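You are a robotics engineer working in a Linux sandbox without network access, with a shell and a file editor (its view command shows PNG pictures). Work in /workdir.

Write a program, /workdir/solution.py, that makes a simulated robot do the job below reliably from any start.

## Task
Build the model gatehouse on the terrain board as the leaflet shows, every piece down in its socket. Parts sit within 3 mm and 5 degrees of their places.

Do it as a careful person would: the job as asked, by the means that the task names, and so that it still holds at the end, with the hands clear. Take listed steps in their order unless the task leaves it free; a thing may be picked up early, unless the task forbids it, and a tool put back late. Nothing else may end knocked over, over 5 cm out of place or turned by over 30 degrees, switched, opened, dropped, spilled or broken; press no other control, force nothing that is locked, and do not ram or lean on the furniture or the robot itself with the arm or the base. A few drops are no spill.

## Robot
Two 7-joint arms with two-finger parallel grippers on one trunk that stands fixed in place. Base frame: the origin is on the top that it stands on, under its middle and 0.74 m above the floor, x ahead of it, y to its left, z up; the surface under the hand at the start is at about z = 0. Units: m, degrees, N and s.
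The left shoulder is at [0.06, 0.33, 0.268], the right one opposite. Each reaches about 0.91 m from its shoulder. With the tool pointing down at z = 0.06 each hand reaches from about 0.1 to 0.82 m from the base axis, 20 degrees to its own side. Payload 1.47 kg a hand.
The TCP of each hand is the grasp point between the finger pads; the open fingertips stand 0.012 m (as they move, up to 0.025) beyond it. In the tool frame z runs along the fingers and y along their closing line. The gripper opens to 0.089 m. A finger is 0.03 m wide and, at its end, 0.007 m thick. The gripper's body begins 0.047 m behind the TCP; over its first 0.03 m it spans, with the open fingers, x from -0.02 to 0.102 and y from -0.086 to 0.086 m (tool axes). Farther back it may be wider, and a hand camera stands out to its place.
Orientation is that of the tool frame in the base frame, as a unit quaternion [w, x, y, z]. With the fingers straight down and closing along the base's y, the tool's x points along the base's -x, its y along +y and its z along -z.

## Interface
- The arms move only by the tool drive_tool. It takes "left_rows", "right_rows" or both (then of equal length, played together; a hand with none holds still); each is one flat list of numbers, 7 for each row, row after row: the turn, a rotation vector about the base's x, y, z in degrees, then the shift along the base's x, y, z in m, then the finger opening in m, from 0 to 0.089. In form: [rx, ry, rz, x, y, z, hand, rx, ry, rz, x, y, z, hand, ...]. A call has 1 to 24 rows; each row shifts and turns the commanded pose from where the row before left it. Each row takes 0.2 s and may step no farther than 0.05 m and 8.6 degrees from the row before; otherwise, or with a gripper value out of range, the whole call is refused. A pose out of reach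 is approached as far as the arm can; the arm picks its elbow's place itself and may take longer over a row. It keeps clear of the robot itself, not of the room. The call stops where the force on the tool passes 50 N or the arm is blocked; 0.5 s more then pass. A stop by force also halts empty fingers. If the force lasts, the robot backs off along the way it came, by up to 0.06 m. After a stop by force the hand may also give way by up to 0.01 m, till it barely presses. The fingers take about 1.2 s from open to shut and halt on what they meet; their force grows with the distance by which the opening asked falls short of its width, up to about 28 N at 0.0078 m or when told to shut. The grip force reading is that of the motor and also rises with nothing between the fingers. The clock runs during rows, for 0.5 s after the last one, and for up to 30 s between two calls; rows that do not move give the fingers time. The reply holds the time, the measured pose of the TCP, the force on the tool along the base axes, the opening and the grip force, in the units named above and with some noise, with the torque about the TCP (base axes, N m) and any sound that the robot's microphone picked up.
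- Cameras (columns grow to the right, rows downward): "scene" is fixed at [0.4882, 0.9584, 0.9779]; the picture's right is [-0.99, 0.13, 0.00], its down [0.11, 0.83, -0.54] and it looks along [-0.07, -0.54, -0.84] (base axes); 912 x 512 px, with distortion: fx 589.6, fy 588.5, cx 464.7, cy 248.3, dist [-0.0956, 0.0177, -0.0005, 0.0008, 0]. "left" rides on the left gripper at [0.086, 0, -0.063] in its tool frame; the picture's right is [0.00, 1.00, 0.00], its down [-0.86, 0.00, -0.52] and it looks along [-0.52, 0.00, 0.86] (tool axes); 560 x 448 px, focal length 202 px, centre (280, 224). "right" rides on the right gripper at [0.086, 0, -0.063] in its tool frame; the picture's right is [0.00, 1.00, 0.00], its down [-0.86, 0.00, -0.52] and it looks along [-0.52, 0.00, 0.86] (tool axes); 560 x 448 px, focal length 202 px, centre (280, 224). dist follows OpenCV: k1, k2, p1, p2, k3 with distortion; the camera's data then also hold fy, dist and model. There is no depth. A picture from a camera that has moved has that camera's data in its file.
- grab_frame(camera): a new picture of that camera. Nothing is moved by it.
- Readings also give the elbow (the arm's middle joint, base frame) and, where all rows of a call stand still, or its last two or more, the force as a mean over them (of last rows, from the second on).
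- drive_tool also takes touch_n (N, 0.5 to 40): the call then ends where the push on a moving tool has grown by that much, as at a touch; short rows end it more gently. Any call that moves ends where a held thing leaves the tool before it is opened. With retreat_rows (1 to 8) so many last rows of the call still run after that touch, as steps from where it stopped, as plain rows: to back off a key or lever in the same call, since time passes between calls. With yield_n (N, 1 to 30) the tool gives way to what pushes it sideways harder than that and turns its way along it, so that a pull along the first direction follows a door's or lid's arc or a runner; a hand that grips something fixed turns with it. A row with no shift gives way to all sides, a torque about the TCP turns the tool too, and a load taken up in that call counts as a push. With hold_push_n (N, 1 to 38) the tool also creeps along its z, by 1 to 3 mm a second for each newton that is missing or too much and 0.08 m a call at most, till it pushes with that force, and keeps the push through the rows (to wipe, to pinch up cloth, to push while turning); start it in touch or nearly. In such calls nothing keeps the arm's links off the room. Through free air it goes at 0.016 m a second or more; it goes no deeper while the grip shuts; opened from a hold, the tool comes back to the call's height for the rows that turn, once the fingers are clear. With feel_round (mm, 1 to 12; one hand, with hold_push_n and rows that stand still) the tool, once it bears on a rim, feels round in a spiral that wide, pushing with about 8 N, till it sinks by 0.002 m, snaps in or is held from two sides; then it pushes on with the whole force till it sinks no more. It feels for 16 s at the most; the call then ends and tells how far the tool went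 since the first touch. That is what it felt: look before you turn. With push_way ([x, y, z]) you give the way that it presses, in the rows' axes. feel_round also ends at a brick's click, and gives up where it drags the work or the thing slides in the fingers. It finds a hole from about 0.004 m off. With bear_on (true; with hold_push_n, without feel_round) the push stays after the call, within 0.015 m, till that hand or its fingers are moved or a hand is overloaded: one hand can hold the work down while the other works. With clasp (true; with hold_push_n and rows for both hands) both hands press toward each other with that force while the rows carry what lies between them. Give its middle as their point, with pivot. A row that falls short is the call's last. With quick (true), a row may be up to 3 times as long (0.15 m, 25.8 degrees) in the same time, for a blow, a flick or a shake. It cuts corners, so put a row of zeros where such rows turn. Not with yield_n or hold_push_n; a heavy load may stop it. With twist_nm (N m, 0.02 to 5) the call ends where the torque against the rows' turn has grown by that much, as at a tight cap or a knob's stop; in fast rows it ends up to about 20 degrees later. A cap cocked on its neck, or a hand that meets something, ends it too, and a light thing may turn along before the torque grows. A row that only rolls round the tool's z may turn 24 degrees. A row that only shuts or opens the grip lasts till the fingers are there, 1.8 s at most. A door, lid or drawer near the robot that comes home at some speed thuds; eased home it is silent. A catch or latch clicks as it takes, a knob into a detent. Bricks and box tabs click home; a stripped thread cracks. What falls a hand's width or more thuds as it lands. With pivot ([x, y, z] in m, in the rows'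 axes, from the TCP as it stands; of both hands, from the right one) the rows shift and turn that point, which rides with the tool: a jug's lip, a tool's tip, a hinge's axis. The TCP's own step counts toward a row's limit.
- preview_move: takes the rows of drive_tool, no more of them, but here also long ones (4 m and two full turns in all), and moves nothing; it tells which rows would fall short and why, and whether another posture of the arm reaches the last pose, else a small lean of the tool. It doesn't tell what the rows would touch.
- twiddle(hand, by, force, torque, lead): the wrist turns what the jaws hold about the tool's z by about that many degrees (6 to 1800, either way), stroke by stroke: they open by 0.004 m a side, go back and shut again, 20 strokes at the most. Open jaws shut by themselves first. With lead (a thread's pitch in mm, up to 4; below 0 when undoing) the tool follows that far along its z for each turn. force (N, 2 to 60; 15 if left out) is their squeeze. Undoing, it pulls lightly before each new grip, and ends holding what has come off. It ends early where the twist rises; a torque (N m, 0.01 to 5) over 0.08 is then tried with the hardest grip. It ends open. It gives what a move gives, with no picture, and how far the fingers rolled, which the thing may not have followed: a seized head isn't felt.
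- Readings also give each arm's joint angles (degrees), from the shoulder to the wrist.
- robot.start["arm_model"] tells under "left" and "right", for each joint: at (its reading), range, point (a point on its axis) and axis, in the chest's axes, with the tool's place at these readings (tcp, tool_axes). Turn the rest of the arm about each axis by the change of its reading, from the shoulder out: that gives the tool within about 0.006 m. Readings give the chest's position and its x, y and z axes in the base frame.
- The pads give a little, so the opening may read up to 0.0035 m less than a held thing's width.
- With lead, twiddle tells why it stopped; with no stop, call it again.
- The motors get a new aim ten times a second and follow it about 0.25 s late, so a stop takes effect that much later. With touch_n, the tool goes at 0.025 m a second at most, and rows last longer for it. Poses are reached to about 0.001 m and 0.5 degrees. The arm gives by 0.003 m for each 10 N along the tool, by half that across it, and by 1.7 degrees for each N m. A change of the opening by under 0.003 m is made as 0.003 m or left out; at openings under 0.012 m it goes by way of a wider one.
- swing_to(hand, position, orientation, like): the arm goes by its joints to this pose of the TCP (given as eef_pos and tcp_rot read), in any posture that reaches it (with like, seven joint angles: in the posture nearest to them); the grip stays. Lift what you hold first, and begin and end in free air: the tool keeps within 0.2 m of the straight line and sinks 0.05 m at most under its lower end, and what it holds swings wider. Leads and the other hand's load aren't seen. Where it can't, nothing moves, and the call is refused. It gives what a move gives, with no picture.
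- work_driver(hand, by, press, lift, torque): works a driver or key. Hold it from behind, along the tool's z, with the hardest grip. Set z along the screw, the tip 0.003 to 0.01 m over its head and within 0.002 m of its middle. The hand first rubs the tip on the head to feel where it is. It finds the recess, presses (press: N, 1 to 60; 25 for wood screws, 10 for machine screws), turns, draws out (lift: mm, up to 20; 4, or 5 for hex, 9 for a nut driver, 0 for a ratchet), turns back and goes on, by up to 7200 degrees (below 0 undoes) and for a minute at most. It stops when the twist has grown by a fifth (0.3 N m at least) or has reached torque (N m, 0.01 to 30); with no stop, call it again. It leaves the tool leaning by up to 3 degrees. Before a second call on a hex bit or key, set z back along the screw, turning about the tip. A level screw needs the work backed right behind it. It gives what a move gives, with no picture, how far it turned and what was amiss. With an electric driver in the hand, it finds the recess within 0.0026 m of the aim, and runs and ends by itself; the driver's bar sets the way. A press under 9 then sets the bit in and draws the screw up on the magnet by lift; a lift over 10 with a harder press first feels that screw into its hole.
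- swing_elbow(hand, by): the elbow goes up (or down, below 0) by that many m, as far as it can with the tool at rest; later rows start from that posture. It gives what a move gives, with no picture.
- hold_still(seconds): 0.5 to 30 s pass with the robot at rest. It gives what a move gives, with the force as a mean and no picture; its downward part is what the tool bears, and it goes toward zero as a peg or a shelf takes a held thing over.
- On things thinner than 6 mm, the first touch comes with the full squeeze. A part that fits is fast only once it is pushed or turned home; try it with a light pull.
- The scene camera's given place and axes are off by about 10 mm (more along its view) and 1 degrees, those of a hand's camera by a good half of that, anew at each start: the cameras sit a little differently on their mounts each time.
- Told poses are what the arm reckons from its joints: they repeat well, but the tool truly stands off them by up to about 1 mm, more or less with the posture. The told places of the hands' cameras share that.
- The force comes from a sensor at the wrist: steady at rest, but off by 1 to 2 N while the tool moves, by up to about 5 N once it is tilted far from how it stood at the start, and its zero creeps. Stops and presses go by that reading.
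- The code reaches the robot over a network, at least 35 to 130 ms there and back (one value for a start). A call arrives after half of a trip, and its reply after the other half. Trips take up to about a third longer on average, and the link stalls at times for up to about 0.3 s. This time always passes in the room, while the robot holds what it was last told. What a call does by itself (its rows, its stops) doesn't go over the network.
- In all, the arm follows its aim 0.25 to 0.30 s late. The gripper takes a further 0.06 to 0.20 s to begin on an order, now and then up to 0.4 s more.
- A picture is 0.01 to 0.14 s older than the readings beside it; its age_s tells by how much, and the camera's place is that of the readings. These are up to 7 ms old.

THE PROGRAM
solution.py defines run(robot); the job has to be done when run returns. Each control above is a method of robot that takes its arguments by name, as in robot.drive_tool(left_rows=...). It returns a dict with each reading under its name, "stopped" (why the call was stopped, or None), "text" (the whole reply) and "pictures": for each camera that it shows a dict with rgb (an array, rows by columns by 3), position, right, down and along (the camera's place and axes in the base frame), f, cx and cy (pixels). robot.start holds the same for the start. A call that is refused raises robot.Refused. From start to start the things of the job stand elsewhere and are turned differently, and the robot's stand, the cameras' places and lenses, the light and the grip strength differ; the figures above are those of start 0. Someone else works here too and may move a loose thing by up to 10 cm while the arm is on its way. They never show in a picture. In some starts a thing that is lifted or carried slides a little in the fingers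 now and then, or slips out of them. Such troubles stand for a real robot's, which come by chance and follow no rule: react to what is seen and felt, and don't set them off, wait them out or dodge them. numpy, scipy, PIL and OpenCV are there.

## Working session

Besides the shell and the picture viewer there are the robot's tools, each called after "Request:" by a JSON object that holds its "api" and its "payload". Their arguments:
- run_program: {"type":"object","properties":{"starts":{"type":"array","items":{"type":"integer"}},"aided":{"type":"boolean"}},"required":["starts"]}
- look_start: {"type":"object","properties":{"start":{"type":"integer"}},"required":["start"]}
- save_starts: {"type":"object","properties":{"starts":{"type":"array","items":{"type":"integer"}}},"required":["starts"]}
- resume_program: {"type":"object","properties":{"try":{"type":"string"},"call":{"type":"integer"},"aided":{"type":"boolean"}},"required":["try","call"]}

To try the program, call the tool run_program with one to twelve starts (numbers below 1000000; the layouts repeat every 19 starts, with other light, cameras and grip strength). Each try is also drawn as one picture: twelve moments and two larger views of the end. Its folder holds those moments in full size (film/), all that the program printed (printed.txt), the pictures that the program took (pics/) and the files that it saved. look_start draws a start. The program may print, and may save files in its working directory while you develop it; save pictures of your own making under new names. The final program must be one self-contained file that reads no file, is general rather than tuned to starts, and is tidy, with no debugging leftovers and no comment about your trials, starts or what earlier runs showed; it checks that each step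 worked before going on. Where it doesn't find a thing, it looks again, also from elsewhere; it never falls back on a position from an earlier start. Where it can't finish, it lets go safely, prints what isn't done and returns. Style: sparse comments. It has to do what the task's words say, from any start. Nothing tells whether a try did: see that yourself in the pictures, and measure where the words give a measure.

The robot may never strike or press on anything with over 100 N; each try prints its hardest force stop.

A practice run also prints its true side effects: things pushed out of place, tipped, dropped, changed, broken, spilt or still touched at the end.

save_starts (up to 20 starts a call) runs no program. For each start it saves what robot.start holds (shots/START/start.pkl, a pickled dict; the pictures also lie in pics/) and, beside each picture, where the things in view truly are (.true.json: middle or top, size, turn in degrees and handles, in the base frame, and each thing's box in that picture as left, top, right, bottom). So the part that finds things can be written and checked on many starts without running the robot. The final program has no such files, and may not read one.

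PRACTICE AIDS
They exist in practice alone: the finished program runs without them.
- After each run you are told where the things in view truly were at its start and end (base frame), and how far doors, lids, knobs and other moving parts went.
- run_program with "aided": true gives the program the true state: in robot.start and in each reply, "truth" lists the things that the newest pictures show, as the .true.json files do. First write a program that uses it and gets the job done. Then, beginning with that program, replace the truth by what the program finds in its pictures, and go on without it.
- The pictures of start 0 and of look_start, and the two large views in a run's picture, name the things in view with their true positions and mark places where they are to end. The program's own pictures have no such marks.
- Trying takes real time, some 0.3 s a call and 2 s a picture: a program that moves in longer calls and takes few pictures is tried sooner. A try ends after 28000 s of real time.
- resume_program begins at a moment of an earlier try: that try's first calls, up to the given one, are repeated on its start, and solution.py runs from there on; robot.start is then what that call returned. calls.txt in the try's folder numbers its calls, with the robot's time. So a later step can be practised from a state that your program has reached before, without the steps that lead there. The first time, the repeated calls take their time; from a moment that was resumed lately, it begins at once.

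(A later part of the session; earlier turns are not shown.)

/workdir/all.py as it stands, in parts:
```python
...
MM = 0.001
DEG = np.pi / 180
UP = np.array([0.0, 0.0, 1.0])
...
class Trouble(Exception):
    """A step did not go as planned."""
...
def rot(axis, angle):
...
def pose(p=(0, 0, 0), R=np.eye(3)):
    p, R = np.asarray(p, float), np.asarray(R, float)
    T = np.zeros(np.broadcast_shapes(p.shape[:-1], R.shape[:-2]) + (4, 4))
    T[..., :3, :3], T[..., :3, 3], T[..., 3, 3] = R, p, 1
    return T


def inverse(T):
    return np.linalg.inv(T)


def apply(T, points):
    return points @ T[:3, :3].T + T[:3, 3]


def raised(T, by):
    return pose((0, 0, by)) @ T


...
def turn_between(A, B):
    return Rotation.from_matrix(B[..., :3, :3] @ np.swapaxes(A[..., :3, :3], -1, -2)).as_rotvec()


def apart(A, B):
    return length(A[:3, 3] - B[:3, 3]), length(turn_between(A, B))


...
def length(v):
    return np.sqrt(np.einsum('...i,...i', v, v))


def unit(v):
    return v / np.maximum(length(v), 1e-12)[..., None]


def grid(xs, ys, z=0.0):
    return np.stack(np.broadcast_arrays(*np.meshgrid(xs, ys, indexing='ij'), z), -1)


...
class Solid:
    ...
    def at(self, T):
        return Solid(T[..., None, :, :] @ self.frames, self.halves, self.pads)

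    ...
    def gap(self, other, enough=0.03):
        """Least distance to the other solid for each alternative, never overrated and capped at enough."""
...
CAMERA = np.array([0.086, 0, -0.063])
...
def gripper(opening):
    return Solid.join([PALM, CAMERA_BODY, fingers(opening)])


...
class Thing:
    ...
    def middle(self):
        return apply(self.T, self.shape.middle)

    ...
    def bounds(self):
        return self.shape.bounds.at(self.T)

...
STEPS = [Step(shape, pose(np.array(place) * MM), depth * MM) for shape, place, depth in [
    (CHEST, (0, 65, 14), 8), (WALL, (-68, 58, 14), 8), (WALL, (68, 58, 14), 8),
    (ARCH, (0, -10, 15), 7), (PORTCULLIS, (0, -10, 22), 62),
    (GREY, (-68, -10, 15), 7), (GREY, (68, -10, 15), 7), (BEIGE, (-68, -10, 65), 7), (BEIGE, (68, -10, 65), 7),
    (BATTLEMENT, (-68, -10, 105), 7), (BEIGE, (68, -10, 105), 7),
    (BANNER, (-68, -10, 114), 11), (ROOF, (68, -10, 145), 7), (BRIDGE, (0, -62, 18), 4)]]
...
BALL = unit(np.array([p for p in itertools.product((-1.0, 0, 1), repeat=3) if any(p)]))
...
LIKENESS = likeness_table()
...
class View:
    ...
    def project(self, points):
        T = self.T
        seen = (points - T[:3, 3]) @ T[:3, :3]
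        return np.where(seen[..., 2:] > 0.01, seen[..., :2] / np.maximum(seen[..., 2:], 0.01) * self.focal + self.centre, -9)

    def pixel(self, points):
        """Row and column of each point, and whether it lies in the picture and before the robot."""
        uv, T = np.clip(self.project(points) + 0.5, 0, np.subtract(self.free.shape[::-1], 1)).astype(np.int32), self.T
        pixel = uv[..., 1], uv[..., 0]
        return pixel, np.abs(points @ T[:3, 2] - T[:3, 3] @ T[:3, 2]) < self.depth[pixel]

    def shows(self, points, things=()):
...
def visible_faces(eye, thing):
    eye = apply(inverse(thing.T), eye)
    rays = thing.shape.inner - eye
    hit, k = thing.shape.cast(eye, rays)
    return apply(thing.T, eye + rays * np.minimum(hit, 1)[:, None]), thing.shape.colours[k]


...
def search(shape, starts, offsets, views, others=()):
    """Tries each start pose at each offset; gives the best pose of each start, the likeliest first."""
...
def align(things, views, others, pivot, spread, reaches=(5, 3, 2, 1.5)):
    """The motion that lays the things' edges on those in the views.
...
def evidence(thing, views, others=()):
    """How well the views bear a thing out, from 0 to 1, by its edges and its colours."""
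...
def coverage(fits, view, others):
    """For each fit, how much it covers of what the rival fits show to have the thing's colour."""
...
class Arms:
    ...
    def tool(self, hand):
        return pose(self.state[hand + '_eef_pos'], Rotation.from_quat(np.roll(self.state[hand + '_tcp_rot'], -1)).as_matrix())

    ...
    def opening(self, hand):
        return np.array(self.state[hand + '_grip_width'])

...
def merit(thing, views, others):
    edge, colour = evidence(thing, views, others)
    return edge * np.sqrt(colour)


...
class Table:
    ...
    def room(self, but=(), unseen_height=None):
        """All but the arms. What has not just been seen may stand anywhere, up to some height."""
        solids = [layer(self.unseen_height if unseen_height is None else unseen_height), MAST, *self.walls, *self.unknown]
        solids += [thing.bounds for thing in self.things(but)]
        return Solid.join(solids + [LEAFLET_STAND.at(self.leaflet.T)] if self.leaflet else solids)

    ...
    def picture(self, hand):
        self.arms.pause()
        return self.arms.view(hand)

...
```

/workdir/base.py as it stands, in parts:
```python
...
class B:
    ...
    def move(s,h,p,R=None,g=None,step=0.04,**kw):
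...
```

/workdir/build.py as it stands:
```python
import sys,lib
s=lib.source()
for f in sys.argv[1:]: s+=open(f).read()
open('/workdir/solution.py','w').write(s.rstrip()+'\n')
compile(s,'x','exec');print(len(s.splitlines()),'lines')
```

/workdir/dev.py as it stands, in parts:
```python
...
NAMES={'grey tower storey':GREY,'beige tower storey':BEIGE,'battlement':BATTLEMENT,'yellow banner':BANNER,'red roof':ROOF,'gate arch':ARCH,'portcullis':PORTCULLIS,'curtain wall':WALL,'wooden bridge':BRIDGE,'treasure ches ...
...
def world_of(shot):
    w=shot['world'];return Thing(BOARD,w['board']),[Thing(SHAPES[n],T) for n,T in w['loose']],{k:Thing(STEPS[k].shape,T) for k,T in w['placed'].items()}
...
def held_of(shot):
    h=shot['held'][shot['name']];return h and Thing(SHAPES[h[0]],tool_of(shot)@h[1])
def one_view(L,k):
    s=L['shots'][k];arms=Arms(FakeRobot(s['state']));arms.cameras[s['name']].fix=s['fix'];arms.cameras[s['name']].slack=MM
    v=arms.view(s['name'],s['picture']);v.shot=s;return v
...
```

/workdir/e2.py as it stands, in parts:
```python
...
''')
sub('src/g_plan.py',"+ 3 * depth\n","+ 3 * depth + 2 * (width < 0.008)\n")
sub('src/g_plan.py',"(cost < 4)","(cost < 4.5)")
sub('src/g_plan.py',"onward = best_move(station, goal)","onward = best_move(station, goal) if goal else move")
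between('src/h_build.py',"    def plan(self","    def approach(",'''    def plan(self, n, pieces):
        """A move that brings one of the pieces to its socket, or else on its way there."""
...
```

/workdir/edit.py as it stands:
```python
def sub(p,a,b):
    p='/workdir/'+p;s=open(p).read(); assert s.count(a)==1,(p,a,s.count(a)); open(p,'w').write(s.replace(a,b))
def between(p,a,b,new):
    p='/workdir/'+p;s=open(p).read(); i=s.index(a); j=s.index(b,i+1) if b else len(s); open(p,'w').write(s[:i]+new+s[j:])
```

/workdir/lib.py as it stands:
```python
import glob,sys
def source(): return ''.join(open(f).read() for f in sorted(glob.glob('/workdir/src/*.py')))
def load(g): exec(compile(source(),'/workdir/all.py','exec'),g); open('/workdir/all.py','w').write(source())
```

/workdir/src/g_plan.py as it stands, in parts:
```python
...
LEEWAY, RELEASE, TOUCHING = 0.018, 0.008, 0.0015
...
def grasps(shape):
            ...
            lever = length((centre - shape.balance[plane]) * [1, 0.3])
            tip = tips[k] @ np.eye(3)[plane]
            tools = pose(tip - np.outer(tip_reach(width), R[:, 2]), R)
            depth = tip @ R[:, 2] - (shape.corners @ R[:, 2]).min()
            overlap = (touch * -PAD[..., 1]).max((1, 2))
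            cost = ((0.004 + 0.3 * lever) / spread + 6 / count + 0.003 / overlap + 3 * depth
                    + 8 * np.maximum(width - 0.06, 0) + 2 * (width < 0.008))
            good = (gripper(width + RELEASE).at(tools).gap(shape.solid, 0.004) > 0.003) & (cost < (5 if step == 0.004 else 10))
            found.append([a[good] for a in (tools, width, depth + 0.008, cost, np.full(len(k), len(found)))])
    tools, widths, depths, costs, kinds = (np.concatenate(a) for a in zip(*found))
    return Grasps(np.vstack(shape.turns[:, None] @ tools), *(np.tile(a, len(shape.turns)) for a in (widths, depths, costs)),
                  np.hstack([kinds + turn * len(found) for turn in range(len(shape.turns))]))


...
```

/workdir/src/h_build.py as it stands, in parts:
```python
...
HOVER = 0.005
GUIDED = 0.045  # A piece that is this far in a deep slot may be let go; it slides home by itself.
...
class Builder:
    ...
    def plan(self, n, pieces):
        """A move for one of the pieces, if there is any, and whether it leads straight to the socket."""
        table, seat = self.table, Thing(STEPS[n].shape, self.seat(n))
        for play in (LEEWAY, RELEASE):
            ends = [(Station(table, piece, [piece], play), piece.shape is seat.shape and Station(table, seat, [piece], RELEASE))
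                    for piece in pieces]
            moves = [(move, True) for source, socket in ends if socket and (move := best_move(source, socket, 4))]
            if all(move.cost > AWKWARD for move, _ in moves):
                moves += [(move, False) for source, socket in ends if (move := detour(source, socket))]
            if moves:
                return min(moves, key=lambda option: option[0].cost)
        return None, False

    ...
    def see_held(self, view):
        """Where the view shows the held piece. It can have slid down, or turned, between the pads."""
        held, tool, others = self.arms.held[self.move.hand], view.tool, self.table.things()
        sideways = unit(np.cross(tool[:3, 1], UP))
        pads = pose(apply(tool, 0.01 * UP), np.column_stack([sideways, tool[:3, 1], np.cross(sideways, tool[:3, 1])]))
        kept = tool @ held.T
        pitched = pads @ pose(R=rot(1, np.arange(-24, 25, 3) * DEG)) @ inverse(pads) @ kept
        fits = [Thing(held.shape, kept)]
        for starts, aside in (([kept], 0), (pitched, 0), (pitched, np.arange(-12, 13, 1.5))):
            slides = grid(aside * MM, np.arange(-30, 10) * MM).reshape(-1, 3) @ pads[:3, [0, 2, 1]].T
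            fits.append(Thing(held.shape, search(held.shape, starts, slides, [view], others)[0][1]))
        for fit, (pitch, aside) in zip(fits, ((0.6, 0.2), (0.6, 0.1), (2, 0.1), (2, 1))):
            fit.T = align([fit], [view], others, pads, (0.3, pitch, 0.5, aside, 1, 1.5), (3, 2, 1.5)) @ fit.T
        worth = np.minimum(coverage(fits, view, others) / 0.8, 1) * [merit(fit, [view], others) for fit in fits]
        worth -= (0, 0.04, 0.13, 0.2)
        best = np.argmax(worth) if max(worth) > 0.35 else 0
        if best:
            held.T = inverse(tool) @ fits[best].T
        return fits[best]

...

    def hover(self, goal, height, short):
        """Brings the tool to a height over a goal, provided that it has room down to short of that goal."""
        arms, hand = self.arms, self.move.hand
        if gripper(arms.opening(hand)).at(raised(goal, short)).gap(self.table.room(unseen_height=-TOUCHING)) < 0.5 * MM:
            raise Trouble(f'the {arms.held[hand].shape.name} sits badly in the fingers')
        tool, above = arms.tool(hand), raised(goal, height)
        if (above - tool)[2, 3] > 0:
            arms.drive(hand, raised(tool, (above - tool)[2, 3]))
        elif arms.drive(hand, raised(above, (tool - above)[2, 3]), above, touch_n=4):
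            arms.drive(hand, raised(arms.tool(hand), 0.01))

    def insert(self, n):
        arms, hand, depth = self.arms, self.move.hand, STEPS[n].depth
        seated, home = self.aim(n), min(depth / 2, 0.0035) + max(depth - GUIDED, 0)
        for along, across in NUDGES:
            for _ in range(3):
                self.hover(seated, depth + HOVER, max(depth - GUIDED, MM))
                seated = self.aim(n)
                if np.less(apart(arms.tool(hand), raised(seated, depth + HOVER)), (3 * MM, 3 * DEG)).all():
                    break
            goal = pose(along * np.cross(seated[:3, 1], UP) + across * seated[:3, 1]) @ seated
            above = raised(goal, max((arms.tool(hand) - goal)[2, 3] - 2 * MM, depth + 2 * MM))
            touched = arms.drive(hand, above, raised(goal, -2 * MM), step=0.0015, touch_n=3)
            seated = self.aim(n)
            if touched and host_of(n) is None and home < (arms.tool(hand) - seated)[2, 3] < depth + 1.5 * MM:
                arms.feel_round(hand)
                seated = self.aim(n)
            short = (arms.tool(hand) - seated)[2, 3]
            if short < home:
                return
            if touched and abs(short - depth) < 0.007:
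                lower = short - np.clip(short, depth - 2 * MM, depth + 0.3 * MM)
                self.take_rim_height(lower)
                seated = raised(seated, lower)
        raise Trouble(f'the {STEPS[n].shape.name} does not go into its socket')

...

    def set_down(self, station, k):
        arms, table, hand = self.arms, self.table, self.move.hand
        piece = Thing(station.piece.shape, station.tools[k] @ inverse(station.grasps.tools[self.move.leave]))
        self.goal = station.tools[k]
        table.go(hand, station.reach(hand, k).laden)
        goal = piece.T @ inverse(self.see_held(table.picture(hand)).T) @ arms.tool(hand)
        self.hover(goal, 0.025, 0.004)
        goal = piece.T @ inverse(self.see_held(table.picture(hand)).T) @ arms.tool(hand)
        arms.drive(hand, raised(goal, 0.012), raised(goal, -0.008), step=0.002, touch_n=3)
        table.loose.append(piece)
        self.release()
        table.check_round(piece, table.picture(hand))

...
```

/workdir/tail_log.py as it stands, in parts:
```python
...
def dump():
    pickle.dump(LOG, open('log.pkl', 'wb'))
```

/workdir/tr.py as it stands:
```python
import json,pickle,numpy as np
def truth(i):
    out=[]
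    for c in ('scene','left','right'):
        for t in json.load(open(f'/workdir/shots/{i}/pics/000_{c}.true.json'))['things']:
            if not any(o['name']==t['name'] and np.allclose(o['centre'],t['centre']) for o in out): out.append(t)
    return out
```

View /workdir/v/a.png

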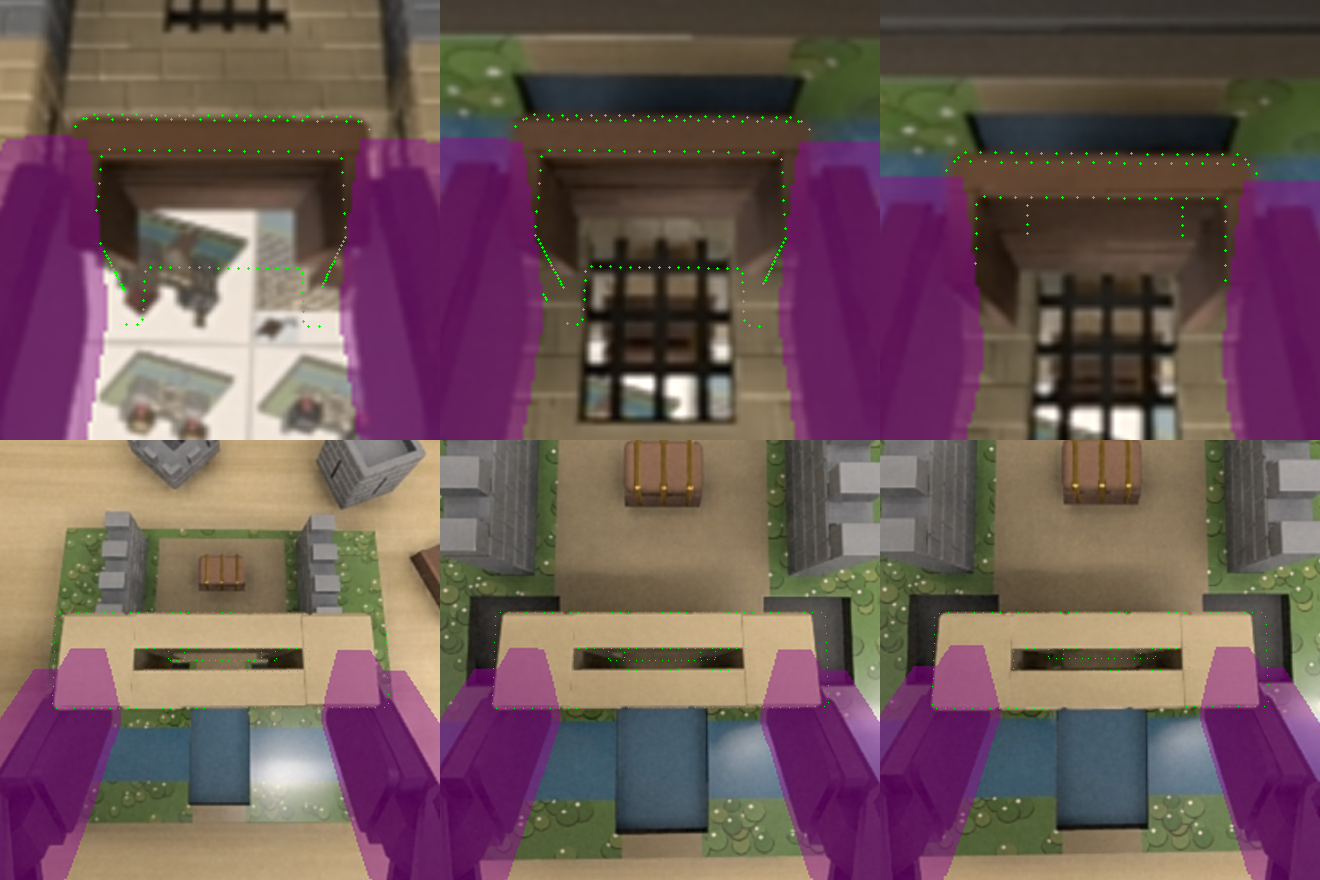

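```bash
cd /workdir && export OMP_NUM_THREADS=1 && cat > t57.py <<'E'
from dev import *
import glob,sys
rng=np.random.default_rng(0);rows=[]
for d in sorted(glob.glob('runs/02[3-9]*')+glob.glob('runs/03*')):
    try: L=pickle.load(open(d+'/log.pkl','rb'))
    except Exception: continue
    for k,s in enumerate(L['shots']):
        if 'held_fit' not in s: continue
        h=held_of(s)
        if not h: continue
        tr=[t for t in s['truth'] or [] if NAMES.get(t['name']) is h.shape and length(np.array(t['centre'])-h.middle)<.035]
        tr=min(tr,key=lambda t:length(np.array(t['centre'])-h.middle),default=None)
        if not tr: continue
        def err(f):
            z=apply(f.T,f.shape.bounds.frames[0,0,:3,3]+np.sign(BALL)*f.shape.size/2)[:,2]
            return length(f.middle-tr['centre']),np.ptp(z)-np.ptp(tr['foot_top_z'])
        e=err(h)
        if e[0]<.0022 and abs(e[1])<.002 and rng.random()>.35: continue
        if d.endswith('030_start22') and rng.random()>.5: continue
        view=one_view(L,k);B,loose,placed=world_of(s);others=[B,*loose,*placed.values()];tool=view.tool
        sideways = unit(np.cross(tool[:3, 1], UP))
        pads = pose(apply(tool, 0.01 * UP), np.column_stack([sideways, tool[:3, 1], np.cross(sideways, tool[:3, 1])]))
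        kept=h.T;angles=np.arange(-24,25,3)
        fits=[(0,0,0,Thing(h.shape,kept))]
        for kind,aside in ((2,0),(3,np.arange(-12,13,1.5))):
            slides = grid(aside * MM, np.arange(-30, 10) * MM).reshape(-1, 3) @ pads[:3, [0, 2, 1]].T
            for a in angles:
                sc,T=search(h.shape,[pads@pose(R=rot(1,a*DEG))@inverse(pads)@kept],slides,[view],others)[0]
                fits.append((kind,a,sc,Thing(h.shape,T)))
                if a==0 and kind==2: fits.append((1,a,sc,Thing(h.shape,T)))
        for kind,a,sc,fit in fits:
            pitch,aside=((0.6, 0.2), (0.6, 0.1), (2, 0.1), (2, 1))[kind]
            fit.T = align([fit], [view], others, pads, (0.3, pitch, 0.5, aside, 1, 1.5), (3, 2, 1.5)) @ fit.T
        F=[f[3] for f in fits]
        outl=[ConvexHull(view.project(apply(f.T,f.shape.corners))).equations for f in F];missed=[]
        for f in F:
            points,colours=visible_faces(view.T[:3,3],f);like=LIKENESS[colours,view.codes[view.pixel(points)[0]]]*view.shows(points,others);uv=view.project(points)
            missed.append([np.mean(like*((uv@o[:,:2].T+o[:,2]).max(1)>2)) for o in outl])
        rows.append(dict(run=d[5:],k=k,name=h.shape.name,kind=np.array([f[0] for f in fits]),a=np.array([f[1] for f in fits]),score=np.array([f[2] for f in fits]),
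            ev=np.array([evidence(f,[view],others) for f in F]),missed=np.array(missed),err=np.array([err(f) for f in F]),
            D=np.array([np.r_[(inverse(pads)@f.T@inverse(kept)@pads)[[0,2],3],turn_between(kept,f.T)@pads[:3,1]] for f in F])))
    print(d,len(rows),flush=True)
pickle.dump(rows,open('held_all.pkl','wb'))
E
python3 t57.py | tail -2
```

```text
runs/035_start51 570
runs/035_start52 589
```

```bash
cd /workdir && export OMP_NUM_THREADS=1 && ls -la held_all.pkl && cat > t58.py <<'E'
import pickle,numpy as np
R=pickle.load(open('held_all.pkl','rb'));np.set_printoptions(precision=2,suppress=True,linewidth=200)
for r in R:
    r['m']=r['ev'][:,0]*np.sqrt(r['ev'][:,1]);r['e']=np.hypot(r['err'][:,0],r['err'][:,1]*.7)*1000
def old(r,ks=0,doubts=(0,.04,.13,.2),kp=0,top=1):
    idx=[0,np.flatnonzero(r['kind']==1)[0]]
    for kind in (2,3):
        c=np.flatnonzero(r['kind']==kind);idx+=list(c[np.argsort(-(r['score'][c]-ks*np.abs(r['a'][c])))[:top]])
    idx=np.array(idx);cov=1-r['missed'][np.ix_(idx,idx)].max(0)
    w=np.minimum(cov/.8,1)*r['m'][idx]-np.array(doubts)[r['kind'][idx]]-kp*np.abs(r['a'][idx])
    return idx[np.argmax(w)] if w.max()>.35 else 0
good=np.array([r['e'][0]<2.2 for r in R]);print(len(R),good.sum())
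def rep(name,f):
    e=np.array([r['e'][f(r)] for r in R])
    print(f'{name:60s} good: mean {e[good].mean():.2f} >3: {(e[good]>3).sum():3d} >6: {(e[good]>6).sum():2d} | off: mean {e[~good].mean():.2f} med {np.median(e[~good]):.2f} >3: {(e[~good]>3).sum():3d} >6: {(e[~good]>6).sum()}')
rep('kept',lambda r:0);rep('oracle',lambda r:r['e'].argmin());rep('old',old)
for ks in (.003,.006,.01): rep(f'ks {ks}',lambda r:old(r,ks))
for top in (1,3,17):
  for doubts,kp in (((0,.04,.06,.1),.003),((0,.04,.05,.08),.006),((0,.04,.04,.06),.006),((0,.04,.04,.08),.01),((0,.04,.08,.12),.006),((0,.04,.03,.05),.004)):
    rep(f'top {top} {doubts} kp {kp}',lambda r:old(r,kp,doubts,kp,top))
E
python3 t58.py
```

```text
-rw-r--r-- 1 agent agent 4917840 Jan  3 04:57 held_all.pkl
589 426
kept                                                         good: mean 0.94 >3:   0 >6:  0 | off: mean 5.97 med 4.80 >3: 123 >6: 52
oracle                                                       good: mean 0.81 >3:   0 >6:  0 | off: mean 1.42 med 1.21 >3:   7 >6: 0
old                                                          good: mean 0.94 >3:   0 >6:  0 | off: mean 4.95 med 3.86 >3:  94 >6: 38
ks 0.003                                                     good: mean 0.94 >3:   0 >6:  0 | off: mean 4.96 med 3.84 >3:  95 >6: 38
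ks 0.006                                                     good: mean 0.94 >3:   0 >6:  0 | off: mean 4.95 med 3.84 >3:  95 >6: 38
ks 0.01                                                      good: mean 0.94 >3:   0 >6:  0 | off: mean 4.85 med 3.69 >3:  93 >6: 36
top 1 (0, 0.04, 0.06, 0.1) kp 0.003                          good: mean 0.93 >3:   0 >6:  0 | off: mean 4.61 med 3.08 >3:  86 >6: 32
top 1 (0, 0.04, 0.05, 0.08) kp 0.006                         good: mean 0.94 >3:   0 >6:  0 | off: mean 4.62 med 3.03 >3:  84 >6: 34
top 1 (0, 0.04, 0.04, 0.06) kp 0.006                         good: mean 0.95 >3:   0 >6:  0 | off: mean 4.62 med 3.02 >3:  83 >6: 35
top 1 (0, 0.04, 0.04, 0.08) kp 0.01                          good: mean 0.95 >3:   1 >6:  0 | off: mean 4.75 med 3.37 >3:  88 >6: 37
top 1 (0, 0.04, 0.08, 0.12) kp 0.006                         good: mean 0.94 >3:   0 >6:  0 | off: mean 4.93 med 3.59 >3:  93 >6: 39
top 1 (0, 0.04, 0.03, 0.05) kp 0.004                         good: mean 0.96 >3:   0 >6:  0 | off: mean 4.23 med 2.87 >3:  77 >6: 33
top 3 (0, 0.04, 0.06, 0.1) kp 0.003                          good: mean 0.94 >3:   0 >6:  0 | off: mean 3.98 med 2.79 >3:  72 >6: 28
top 3 (0, 0.04, 0.05, 0.08) kp 0.006                         good: mean 0.95 >3:   0 >6:  0 | off: mean 4.12 med 2.81 >3:  74 >6: 33
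top 3 (0, 0.04, 0.04, 0.06) kp 0.006                         good: mean 0.97 >3:   2 >6:  0 | off: mean 3.92 med 2.69 >3:  67 >6: 32
top 3 (0, 0.04, 0.04, 0.08) kp 0.01                          good: mean 0.94 >3:   0 >6:  0 | off: mean 4.40 med 3.00 >3:  81 >6: 34
top 3 (0, 0.04, 0.08, 0.12) kp 0.006                         good: mean 0.94 >3:   0 >6:  0 | off: mean 4.63 med 3.24 >3:  88 >6: 36
top 3 (0, 0.04, 0.03, 0.05) kp 0.004                         good: mean 0.98 >3:   1 >6:  0 | off: mean 3.52 med 2.57 >3:  60 >6: 28
top 17 (0, 0.04, 0.06, 0.1) kp 0.003                         good: mean 0.94 >3:   0 >6:  0 | off: mean 4.41 med 2.82 >3:  75 >6: 39
top 17 (0, 0.04, 0.05, 0.08) kp 0.006                        good: mean 0.95 >3:   0 >6:  0 | off: mean 4.41 med 2.83 >3:  77 >6: 39
top 17 (0, 0.04, 0.04, 0.06) kp 0.006                        good: mean 0.96 >3:   0 >6:  0 | off: mean 4.32 med 2.71 >3:  70 >6: 39
top 17 (0, 0.04, 0.04, 0.08) kp 0.01                         good: mean 0.95 >3:   0 >6:  0 | off: mean 4.48 med 3.03 >3:  82 >6: 36
top 17 (0, 0.04, 0.08, 0.12) kp 0.006                        good: mean 0.94 >3:   0 >6:  0 | off: mean 4.50 med 3.17 >3:  87 >6: 34
top 17 (0, 0.04, 0.03, 0.05) kp 0.004                        good: mean 0.98 >3:   0 >6:  0 | off: mean 4.26 med 2.58 >3:  64 >6: 40
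```

```bash
cd /workdir && export OMP_NUM_THREADS=1 && sed -i '/^for ks/,$d' t58.py && cat >> t58.py <<'E'
import collections
for top in (2,3,5):
  for ks in (.002,.004,.008):
   for doubts,kp in (((0,.04,.04,.06),.002),((0,.04,.04,.06),.004),((0,.03,.03,.04),.003),((0,.04,.04,.04),.003)):
    rep(f'top {top} ks {ks} {doubts} kp {kp}',lambda r:old(r,ks,doubts,kp,top))
by=collections.defaultdict(list)
for r,g in zip(R,good):
    if not g: by[r['run'],r['name']].append((r['e'][0],r['e'][old(r)],r['e'][old(r,.004,(0,.04,.04,.06),.003,3)]))
for k,v in by.items():
    v=np.array(v)
    if v[:,1:].max()>3: print(k,len(v),v.mean(0),(v>3).sum(0))
E
python3 t58.py
```

```text
589 426
kept                                                         good: mean 0.94 >3:   0 >6:  0 | off: mean 5.97 med 4.80 >3: 123 >6: 52
oracle                                                       good: mean 0.81 >3:   0 >6:  0 | off: mean 1.42 med 1.21 >3:   7 >6: 0
old                                                          good: mean 0.94 >3:   0 >6:  0 | off: mean 4.95 med 3.86 >3:  94 >6: 38
top 2 ks 0.002 (0, 0.04, 0.04, 0.06) kp 0.002                good: mean 0.96 >3:   0 >6:  0 | off: mean 3.88 med 2.65 >3:  64 >6: 30
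top 2 ks 0.002 (0, 0.04, 0.04, 0.06) kp 0.004                good: mean 0.95 >3:   0 >6:  0 | off: mean 3.94 med 2.68 >3:  67 >6: 30
top 2 ks 0.002 (0, 0.03, 0.03, 0.04) kp 0.003                good: mean 0.99 >3:   0 >6:  0 | off: mean 3.74 med 2.62 >3:  62 >6: 30
top 2 ks 0.002 (0, 0.04, 0.04, 0.04) kp 0.003                good: mean 0.98 >3:   0 >6:  0 | off: mean 3.69 med 2.58 >3:  60 >6: 30
top 2 ks 0.004 (0, 0.04, 0.04, 0.06) kp 0.002                good: mean 0.96 >3:   0 >6:  0 | off: mean 3.72 med 2.61 >3:  63 >6: 28
top 2 ks 0.004 (0, 0.04, 0.04, 0.06) kp 0.004                good: mean 0.96 >3:   0 >6:  0 | off: mean 3.82 med 2.66 >3:  66 >6: 28
top 2 ks 0.004 (0, 0.03, 0.03, 0.04) kp 0.003                good: mean 0.99 >3:   0 >6:  0 | off: mean 3.62 med 2.58 >3:  61 >6: 28
top 2 ks 0.004 (0, 0.04, 0.04, 0.04) kp 0.003                good: mean 0.98 >3:   0 >6:  0 | off: mean 3.60 med 2.58 >3:  60 >6: 28
top 2 ks 0.008 (0, 0.04, 0.04, 0.06) kp 0.002                good: mean 0.97 >3:   0 >6:  0 | off: mean 3.82 med 2.66 >3:  65 >6: 30
top 2 ks 0.008 (0, 0.04, 0.04, 0.06) kp 0.004                good: mean 0.97 >3:   1 >6:  0 | off: mean 4.00 med 2.72 >3:  69 >6: 31
top 2 ks 0.008 (0, 0.03, 0.03, 0.04) kp 0.003                good: mean 1.04 >3:   2 >6:  1 | off: mean 3.79 med 2.64 >3:  63 >6: 31
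top 2 ks 0.008 (0, 0.04, 0.04, 0.04) kp 0.003                good: mean 1.03 >3:   2 >6:  1 | off: mean 3.80 med 2.65 >3:  62 >6: 31
top 3 ks 0.002 (0, 0.04, 0.04, 0.06) kp 0.002                good: mean 0.96 >3:   0 >6:  0 | off: mean 3.46 med 2.58 >3:  60 >6: 28
top 3 ks 0.002 (0, 0.04, 0.04, 0.06) kp 0.004                good: mean 0.96 >3:   0 >6:  0 | off: mean 3.55 med 2.61 >3:  62 >6: 28
top 3 ks 0.002 (0, 0.03, 0.03, 0.04) kp 0.003                good: mean 0.99 >3:   0 >6:  0 | off: mean 3.36 med 2.50 >3:  57 >6: 29
top 3 ks 0.002 (0, 0.04, 0.04, 0.04) kp 0.003                good: mean 0.99 >3:   1 >6:  0 | off: mean 3.34 med 2.50 >3:  56 >6: 29
top 3 ks 0.004 (0, 0.04, 0.04, 0.06) kp 0.002                good: mean 0.97 >3:   0 >6:  0 | off: mean 3.44 med 2.58 >3:  60 >6: 27
top 3 ks 0.004 (0, 0.04, 0.04, 0.06) kp 0.004                good: mean 0.97 >3:   1 >6:  0 | off: mean 3.54 med 2.61 >3:  62 >6: 27
top 3 ks 0.004 (0, 0.03, 0.03, 0.04) kp 0.003                good: mean 1.00 >3:   1 >6:  0 | off: mean 3.36 med 2.50 >3:  57 >6: 28
top 3 ks 0.004 (0, 0.04, 0.04, 0.04) kp 0.003                good: mean 1.00 >3:   2 >6:  0 | off: mean 3.35 med 2.50 >3:  56 >6: 28
top 3 ks 0.008 (0, 0.04, 0.04, 0.06) kp 0.002                good: mean 0.97 >3:   1 >6:  0 | off: mean 3.45 med 2.57 >3:  59 >6: 28
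top 3 ks 0.008 (0, 0.04, 0.04, 0.06) kp 0.004                good: mean 0.98 >3:   2 >6:  0 | off: mean 3.67 med 2.64 >3:  63 >6: 30
top 3 ks 0.008 (0, 0.03, 0.03, 0.04) kp 0.003                good: mean 1.04 >3:   3 >6:  1 | off: mean 3.40 med 2.45 >3:  56 >6: 30
top 3 ks 0.008 (0, 0.04, 0.04, 0.04) kp 0.003                good: mean 1.04 >3:   4 >6:  1 | off: mean 3.38 med 2.45 >3:  54 >6: 30
top 5 ks 0.002 (0, 0.04, 0.04, 0.06) kp 0.002                good: mean 0.97 >3:   1 >6:  0 | off: mean 3.39 med 2.58 >3:  61 >6: 27
top 5 ks 0.002 (0, 0.04, 0.04, 0.06) kp 0.004                good: mean 0.96 >3:   1 >6:  0 | off: mean 3.55 med 2.65 >3:  65 >6: 28
top 5 ks 0.002 (0, 0.03, 0.03, 0.04) kp 0.003                good: mean 0.99 >3:   1 >6:  0 | off: mean 3.33 med 2.51 >3:  59 >6: 28
top 5 ks 0.002 (0, 0.04, 0.04, 0.04) kp 0.003                good: mean 1.00 >3:   2 >6:  0 | off: mean 3.31 med 2.51 >3:  58 >6: 28
top 5 ks 0.004 (0, 0.04, 0.04, 0.06) kp 0.002                good: mean 0.97 >3:   1 >6:  0 | off: mean 3.37 med 2.57 >3:  61 >6: 27
top 5 ks 0.004 (0, 0.04, 0.04, 0.06) kp 0.004                good: mean 0.97 >3:   2 >6:  0 | off: mean 3.53 med 2.64 >3:  65 >6: 28
top 5 ks 0.004 (0, 0.03, 0.03, 0.04) kp 0.003                good: mean 1.00 >3:   2 >6:  0 | off: mean 3.31 med 2.50 >3:  59 >6: 28
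top 5 ks 0.004 (0, 0.04, 0.04, 0.04) kp 0.003                good: mean 1.00 >3:   3 >6:  0 | off: mean 3.30 med 2.50 >3:  58 >6: 28
top 5 ks 0.008 (0, 0.04, 0.04, 0.06) kp 0.002                good: mean 0.97 >3:   0 >6:  0 | off: mean 3.37 med 2.57 >3:  60 >6: 27
top 5 ks 0.008 (0, 0.04, 0.04, 0.06) kp 0.004                good: mean 0.97 >3:   1 >6:  0 | off: mean 3.53 med 2.64 >3:  64 >6: 28
top 5 ks 0.008 (0, 0.03, 0.03, 0.04) kp 0.003                good: mean 1.00 >3:   1 >6:  0 | off: mean 3.32 med 2.51 >3:  58 >6: 28
top 5 ks 0.008 (0, 0.04, 0.04, 0.04) kp 0.003                good: mean 1.04 >3:   3 >6:  1 | off: mean 3.30 med 2.51 >3:  57 >6: 28
('029_start6', 'portcullis') 4 [7.48 7.48 7.48] [2 2 2]
('030_start19', 'beige storey') 4 [3.85 2.43 2.3 ] [2 1 1]
('030_start19', 'banner') 2 [3.64 3.64 3.64] [2 2 2]
('030_start19', 'roof') 2 [2.82 2.82 0.98] [1 1 0]
('030_start22', 'chest') 7 [4.85 4.9  3.43] [7 7 5]
('030_start22', 'gate arch') 56 [5.31 4.6  3.13] [44 35 17]
('030_start27', 'grey storey') 2 [17.26  3.47  0.85] [1 1 0]
('034_start44', 'portcullis') 2 [10.24 20.86  8.43] [2 2 1]
('035_start50', 'gate arch') 28 [5.1  5.23 5.38] [27 26 25]
('035_start51', 'bridge') 17 [12.32 11.97  5.87] [17 17  9]
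```

```bash
cd /workdir && export OMP_NUM_THREADS=1 && cp -r src src_bak_0500 && python3 - <<'E'
from edit import *
between('src/h_build.py','        fits = [Thing(held.shape, kept)]\n','        best = np.argmax(worth)','''        options = [(0, kept, 0.6, 0.2)]
        for starts, aside, doubt, *play in (([kept], 0, 0.04, 0.6, 0.1), (pitched, 0, 0.04, 2, 0.1),
                                            (pitched, np.arange(-12, 13, 1.5), 0.06, 2, 1)):
            slides = grid(aside * MM, np.arange(-30, 10) * MM).reshape(-1, 3) @ pads[:3, [0, 2, 1]].T
            found = [(score, doubt + 0.17 * apart(T, kept)[1], T) for score, T in search(held.shape, starts, slides, [view], others)]
            options += [(*option[1:], *play) for option in sorted(found, key=lambda option: option[1] - option[0])[:3]]
        fits = [Thing(held.shape, T) for _, T, _, _ in options]
        for fit, (_, _, pitch, aside) in zip(fits, options):
            fit.T = align([fit], [view], others, pads, (0.3, pitch, 0.5, aside, 1, 1.5), (3, 2, 1.5)) @ fit.T
        worth = np.minimum(coverage(fits, view, others) / 0.8, 1) * [merit(fit, [view], others) for fit in fits]
        worth -= [doubt for doubt, *_ in options]
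''')
between('src/h_build.py','    def hover(self, goal, height, short):','        tool, above = arms.tool(hand)','''    def has_room(self, tool):
        return gripper(self.arms.opening(self.move.hand)).at(tool).gap(self.table.room(unseen_height=-TOUCHING)) > 0.5 * MM

    def hover(self, goal, height):
        arms, hand = self.arms, self.move.hand
''')
sub('src/h_build.py','''                self.hover(seated, depth + HOVER, max(depth - GUIDED, MM))
''','''                if not self.has_room(raised(seated, max(depth - GUIDED, MM))):
                    raise Trouble(f'the {STEPS[n].shape.name} sits badly in the fingers')
                self.hover(seated, depth + HOVER)
''')
sub('src/h_build.py','''    def set_down(self, station, k):
''','''    def landing(self, piece):
        """The tool's pose that leaves the held piece there, as level as the hand has room for."""
        view = self.table.picture(self.move.hand)
        held, corners = inverse(view.tool) @ self.see_held(view).T, piece.shape.corners
        for share in np.linspace(0, 1, 5):
            tool = between(piece.T @ inverse(held), self.goal, share)
            tool = raised(tool, apply(piece.T, corners)[:, 2].min() - apply(tool @ held, corners)[:, 2].min())
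            if self.has_room(raised(tool, 0.004)):
                break
        return tool

    def set_down(self, station, k):
''')
sub('src/h_build.py','''        goal = piece.T @ inverse(self.see_held(table.picture(hand)).T) @ arms.tool(hand)
        self.hover(goal, 0.025, 0.004)
        goal = piece.T @ inverse(self.see_held(table.picture(hand)).T) @ arms.tool(hand)
''','''        self.hover(self.landing(piece), 0.025)
        goal = self.landing(piece)
''')
sub('src/g_plan.py','''            found.append([a[good] for a in (tools, width, depth + 0.008, cost, np.full(len(k), len(found)))])
''','''            # A slim piece that the camera sees end on can tilt unnoticed.
            sides, eye = shape.size[plane], unit((tools @ np.r_[CAMERA, 1])[:, plane] - shape.middle[plane])
            cost += 3 * np.maximum(1 - 2 * np.abs(eye[:, sides.argmin()]), 0) * (sides.min() < sides.max() / 2)
            found.append([a[good] for a in (tools, width, depth + 0.008, cost, np.full(len(k), len(found)))])
''')
E
python3 build.py && cat t18.py && head -30 base18.txt
```

```text
2045 lines
from dev import *
import sys
def fake_builder(t):
    b=Builder.__new__(Builder);b.table=t;b.arms=t.arms;return b
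if __name__=='__main__':
  for i in map(int,sys.argv[1:]):
    t=truth_table(i);b=fake_builder(t);t0=time.time();msg=[]
    for n,(shape,p,depth) in enumerate(STEPS):
        C=[x for x in t.loose if x.shape is shape]
        for hop in range(3):
            if not C: msg.append('?');break
            try: m,final=b.plan(n,C)
            except Trouble: msg.append(f'{shape.name[:4]}:NONE{C[0].middle[:2].round(2)}');t.loose.remove(C[0]);break
            g=grasps(shape).tools[m.take];tilt=np.degrees(np.arccos(-g[2,2]))*np.sign(g[2,0]);t.active=m.hand
            msg.append(f'{shape.name[:4]}:{m.hand[0]}{m.cost:.1f}'+(f'/{tilt:.0f}' if abs(tilt)>1 else '')+('' if final else '>'))
            t.loose.remove(m.source.piece)
            if final: break
            t.loose.append(m.target.piece);C=[m.target.piece]
        t.placed[n]=Thing(shape,b.seat(n))
    print(i,' '.join(msg),round(time.time()-t0),flush=True)
0 ches:l2.1 curt:l0.9 curt:r1.5 gate:l1.3 port:l3.9 grey:l1.8 grey:l2.0 beig:l0.8 beig:l0.9 batt:l1.0 beig:r1.1 bann:l3.1/30 roof:l1.8/-15 brid:l3.0 32
1 ches:r2.4 curt:r1.0 curt:l1.2 gate:l1.1 port:l4.0 grey:l1.9 grey:l1.9 beig:l0.8 beig:l0.9 batt:l1.1 beig:l1.9/-30 bann:l3.5/45 roof:l1.4 brid:l3.4 38
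2 ches:l1.9 curt:l1.0 curt:l1.0 gate:l1.4/-15 port:l4.1 grey:l2.0 grey:l2.1 beig:l1.1 beig:l1.2 batt:l1.7/15 beig:r1.9/-15 bann:l3.3/-30 roof:l1.5 brid:l5.3/15 39
3 ches:r3.1/15 curt:l1.2 curt:l0.9 gate:l1.0 port:l4.0 grey:l1.8 grey:l1.9 beig:l0.9 beig:l0.9 batt:l1.1 beig:l1.7/-30 bann:l2.9/15 roof:l1.9/-15 brid:l3.4 39
4 ches:r1.8 curt:l1.1 curt:l1.2 gate:l1.2 port:l4.1 grey:r2.2 grey:l2.3 beig:l1.1 beig:l0.8 batt:l2.0/-30 beig:l1.0 bann:l2.9/-30 roof:l1.5 brid:l5.5 34
5 ches:l2.1 curt:l1.1 curt:l0.9 gate:l1.6/-15 port:l4.5 grey:l2.7 grey:r2.1 beig:l1.8/-15 beig:l1.3/-15 batt:l1.3/-15 beig:l2.0/-30 bann:l2.9/15 roof:l1.5 brid:l6.9 56
6 ches:r1.8 curt:r0.8 curt:r1.0 gate:l1.4 port:l5.3/15 grey:l2.0 grey:l2.6/-15 beig:l0.8 beig:l0.9 batt:l0.9 beig:l1.4/-15 bann:r3.0/30 roof:r1.4 brid:r2.9 41
7 ches:r1.7 curt:r0.9 curt:r1.0 gate:l2.3/-15 port:r4.7 grey:r2.0 grey:r3.2/15 beig:r0.9 beig:r0.8 batt:r1.0 beig:r0.9 bann:r3.3/15 roof:r1.4 brid:r7.6/30> brid:r3.0 35
8 ches:r1.7 curt:r0.9 curt:l1.2 gate:l1.2 port:l5.5/-30 grey:l1.8 grey:l1.8 beig:l0.8 beig:l0.9 batt:l1.0 beig:l1.0 bann:l2.9/15 roof:r1.8 brid:r4.3/30 29
9 ches:r1.9 curt:l1.3 curt:l3.1/-30 gate:l1.3 port:l4.1 grey:r2.2 grey:l2.6/15 beig:l1.1 beig:l0.9 batt:l1.2 beig:l1.2/-15 bann:l2.9/-30 roof:l1.4 brid:l4.9/-15 41
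10 ches:r3.1/-15 curt:r1.0 curt:l1.3/-15 gate:l1.1 port:l4.0 grey:l1.9 grey:l2.5/-15 beig:l0.9 beig:l1.1 batt:l1.0 beig:r1.9/-15 bann:r3.1/30 roof:r2.0 brid:r7.3> brid:l4.0 60
11 ches:l2.4/15 curt:r2.2/15 curt:r4.1/45 gate:r2.2/-30 port:r4.1 grey:r1.9 grey:l2.1 beig:l0.8 beig:l1.7/30 batt:l0.9 beig:r2.0/30 bann:r3.0/15 roof:r1.3 brid:r2.7/-15 34
12 ches:r2.0 curt:r1.0 curt:l2.2/-15 gate:l1.3/15 port:l4.4 grey:l1.9 grey:l1.9 beig:r1.2 beig:r1.4/-15 batt:r1.0 beig:l2.3/-30 bann:l3.3/30 roof:r1.7 brid:r2.8/-15 52
13 ches:r2.0 curt:r1.0 curt:r1.9/-15 gate:r1.0 port:l4.6 grey:r2.2 grey:l4.1/-30 beig:l0.7 beig:l0.8 batt:l1.0 beig:l1.2/15 bann:l3.0/30 roof:r1.7 brid:r3.1/-15 44
14 ches:l1.8 curt:l0.9 curt:l1.1 gate:l1.5/-15 port:l4.0 grey:l2.3 grey:l2.1 beig:l1.1 beig:l0.9 batt:l1.2 beig:l1.0 bann:l2.9/-30 roof:l1.6/-15 brid:l4.9/-15 31
15 ? curt:r1.2 curt:l1.3 gate:l1.4/-15 port:l4.3 grey:l2.9 grey:r3.4/15 beig:r1.0/-15 beig:r0.9 batt:r1.3/15 beig:l1.2 bann:l4.1/-30 roof:l1.4 brid:r3.8 44
16 ches:r1.8 curt:r0.9 curt:l1.7 gate:l1.0 port:l3.9 grey:l1.8 grey:l2.0 beig:l0.8 beig:l0.8 batt:l1.1 beig:l0.9 bann:l2.8/15 roof:r2.1/-15 brid:r4.9 27
17 ? curt:r1.2 curt:r1.2 gate:l1.7/-15 port:l4.3 grey:l1.9 grey:l1.8 beig:l0.9 beig:l0.9 ? beig:l1.0 bann:l2.9/15 roof:l1.4 brid:l2.9 26
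18 ches:r4.7/-30 curt:r1.2/-15 curt:l1.3 gate:l1.0 port:l3.9 grey:l2.0 grey:l2.3/-15 beig:l0.8 beig:l0.8 batt:l1.1 beig:r1.1 bann:l3.7/45 roof:r1.7 brid:r3.4/-15 36
```

```bash
cd /workdir && export OMP_NUM_THREADS=1 && python3 t18.py $(seq 0 18) > new18.txt 2>&1; python3 - <<'E'
a=open('/workdir/base18.txt').read().splitlines();b=open('/workdir/new18.txt').read().splitlines()
for x,y in zip(a,b):
    x,y=x.split()[:-1],y.split()[:-1]
    print(x[0],[f'{p} -> {q}' for p,q in zip(x,y) if p!=q and p[:4] in('port','brid','gate','bann','curt')],'' if len(x)==len(y) else y)
E
```

```text
Still running in the background as job /tmp/bash_jobs.1000/e5bfe4747d7c (pid 9200).
```

```bash
cat /tmp/bash_jobs.1000/e5bfe4747d7c/stdout; cd /workdir; grep -c NONE new18.txt; grep -n -i -e error -e Trace new18.txt | head
```

```text
0 ['bann:l3.1/30 -> bann:l3.3/-30'] 
1 ['bann:l3.5/45 -> bann:l3.6/-30'] 
2 ['brid:l5.3/15 -> brid:l5.4/15'] 
3 ['curt:l0.9 -> curt:l1.0', 'bann:l2.9/15 -> bann:l3.1/-30'] 
4 [] 
5 ['bann:l2.9/15 -> bann:l2.9/-30', 'brid:l6.9 -> brid:l10.7'] 
6 ['port:l5.3/15 -> port:l5.4/15', 'bann:r3.0/30 -> bann:r3.2/-30'] 
7 [] 
8 ['bann:l2.9/15 -> bann:l3.1/-15'] 
9 [] 
10 ['bann:r3.1/30 -> bann:l3.4/-15', 'brid:r7.3> -> brid:l7.3/15>', 'brid:l4.0 -> brid:l3.7'] 
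11 ['curt:r2.2/15 -> curt:r2.3/15', 'curt:r4.1/45 -> curt:r8.0/60', 'bann:r3.0/15 -> bann:r3.2/-15'] 
12 ['bann:l3.3/30 -> bann:l3.6/-30'] 
13 ['bann:l3.0/30 -> bann:l3.3/-30'] 
14 [] 
15 [] 
16 ['bann:l2.8/15 -> bann:l3.0/-30'] 
17 ['bann:l2.9/15 -> bann:l3.3/-15'] 
18 ['bann:l3.7/45 -> bann:l3.9/-30'] 
0
```

```bash
cd /workdir && export OMP_NUM_THREADS=1 && sed -i 's|cost += 3 \* np.maximum(1 - 2 \* np.abs(eye\[:, sides.argmin()\]), 0) \* (sides.min() < sides.max() / 2)|cost += 0.0 * np.maximum(1 - 2 * np.abs(eye[:, sides.argmin()]), 0) * (sides.min() < sides.max() / 3)|' src/g_plan.py && python3 t18.py 5 11 10 && sed -i 's|cost += 0.0 \* np.max|cost += 1.5 * np.max|' src/g_plan.py && python3 t18.py 5 11 10 1 && grep -n "eye\b" src/g_plan.py
```

```text
5 ches:l2.1 curt:l1.1 curt:l0.9 gate:l1.6/-15 port:l4.5 grey:l2.7 grey:l2.5/15 beig:l1.5/-15 beig:l1.3/-15 batt:l1.3/-15 beig:l2.0/-30 bann:l2.9/15 roof:l1.5 brid:l10.7 59
11 ches:l2.4/15 curt:r2.3/15 curt:r4.1/45 gate:r2.2/-30 port:r4.1 grey:r2.0 grey:l2.1 beig:l0.8 beig:l1.7/30 batt:l0.9 beig:r2.0/30 bann:r3.0/15 roof:r1.3 brid:r2.7/-15 40
10 ches:r3.1/-15 curt:r1.0 curt:l1.3/-15 gate:l1.1 port:l4.0 grey:l1.9 grey:l2.5/-15 beig:l0.9 beig:l1.1 batt:l1.0 beig:r1.9/-15 bann:r3.1/30 roof:r2.0 brid:r7.4> brid:l4.0 65
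5 ches:l2.1 curt:l1.1 curt:l0.9 gate:l1.6/-15 port:l4.5 grey:l2.7 grey:l2.5/15 beig:l1.5/-15 beig:l1.3/-15 batt:l1.3/-15 beig:l2.0/-30 bann:l2.9/-30 roof:l1.5 brid:l10.7 58
11 ches:l2.4/15 curt:r2.3/15 curt:r6.8/60 gate:r2.2/-30 port:r4.1 grey:r2.0 grey:l2.1 beig:l0.8 beig:l1.7/30 batt:l0.9 beig:r2.0/30 bann:r3.2/-15 roof:r1.3 brid:r2.7/-15 39
10 ches:r3.1/-15 curt:r1.0 curt:l1.3/-15 gate:l1.1 port:l4.0 grey:l1.9 grey:l2.5/-15 beig:l0.9 beig:l1.1 batt:l1.0 beig:r1.9/-15 bann:l3.4/-15 roof:l1.9/15 brid:l7.3/15> brid:l3.7 63
1 ches:r2.4 curt:r1.0 curt:l1.2 gate:l1.1 port:l4.0 grey:l1.9 grey:l2.0 beig:l0.8 beig:l0.9 batt:l1.1 beig:l1.9/-30 bann:l3.6/-30 roof:l1.4 brid:l3.4 41
38:            tip = tips[k] @ np.eye(3)[plane]
46:            sides, eye = shape.size[plane], unit((tools @ np.r_[CAMERA, 1])[:, plane] - shape.middle[plane])
47:            cost += 1.5 * np.maximum(1 - 2 * np.abs(eye[:, sides.argmin()]), 0) * (sides.min() < sides.max() / 3)
```

```bash
cd /workdir && export OMP_NUM_THREADS=1 && sed -i 's|(move := best_move(source, socket, 4))|(move := best_move(source, socket, 12))|' src/h_build.py && python3 t18.py 5 11 10 7 2 4
```

```text
5 ches:l2.1 curt:l1.1 curt:l0.9 gate:l1.6/-15 port:l4.5 grey:l2.7 grey:l2.5/15 beig:l1.5/-15 beig:l1.3/-15 batt:l1.3/-15 beig:l2.0/-30 bann:l2.9/-30 roof:l1.5 brid:l8.9 99
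11 ches:l2.4/15 curt:r2.2/15 curt:r5.3/45 gate:r2.2/-30 port:r4.1 grey:r2.0 grey:l2.1 beig:l0.8 beig:l1.7/30 batt:l0.9 beig:r2.0/30 bann:r3.2/-15 roof:r1.3 brid:r2.7/-15 64
10 ches:r3.1/-15 curt:r1.0 curt:l1.3/-15 gate:l1.1 port:l4.0 grey:l1.9 grey:l2.5/-15 beig:l0.9 beig:l1.1 batt:l1.0 beig:r1.9/-15 bann:l3.4/-15 roof:l1.9/15 brid:l7.3/15> brid:l3.7 110
7 ches:r1.7 curt:r0.9 curt:r1.0 gate:l2.3/-15 port:r4.7 grey:r2.0 grey:r3.3/15 beig:r0.9 beig:r0.8 batt:r1.0 beig:r0.9 bann:r3.3/15 roof:r1.4 brid:r7.6/30> brid:r3.0 53
2 ches:l1.9 curt:l1.0 curt:l1.0 gate:l1.4/-15 port:l4.1 grey:l2.0 grey:l2.1 beig:l1.1 beig:l1.2 batt:l1.7/15 beig:r1.8/-15 bann:l3.3/-30 roof:l1.5 brid:l5.4/15 79
4 ches:r1.8 curt:l1.1 curt:l1.2 gate:l1.2 port:l4.1 grey:r2.2 grey:l2.3 beig:l1.1 beig:l0.8 batt:l2.0/-30 beig:l1.0 bann:l2.9/-30 roof:l1.5 brid:l5.5 50
```

```bash
cd /workdir && python3 build.py tail_dbg.py && python3 -c "import solution"
```

```text
2162 lines
```

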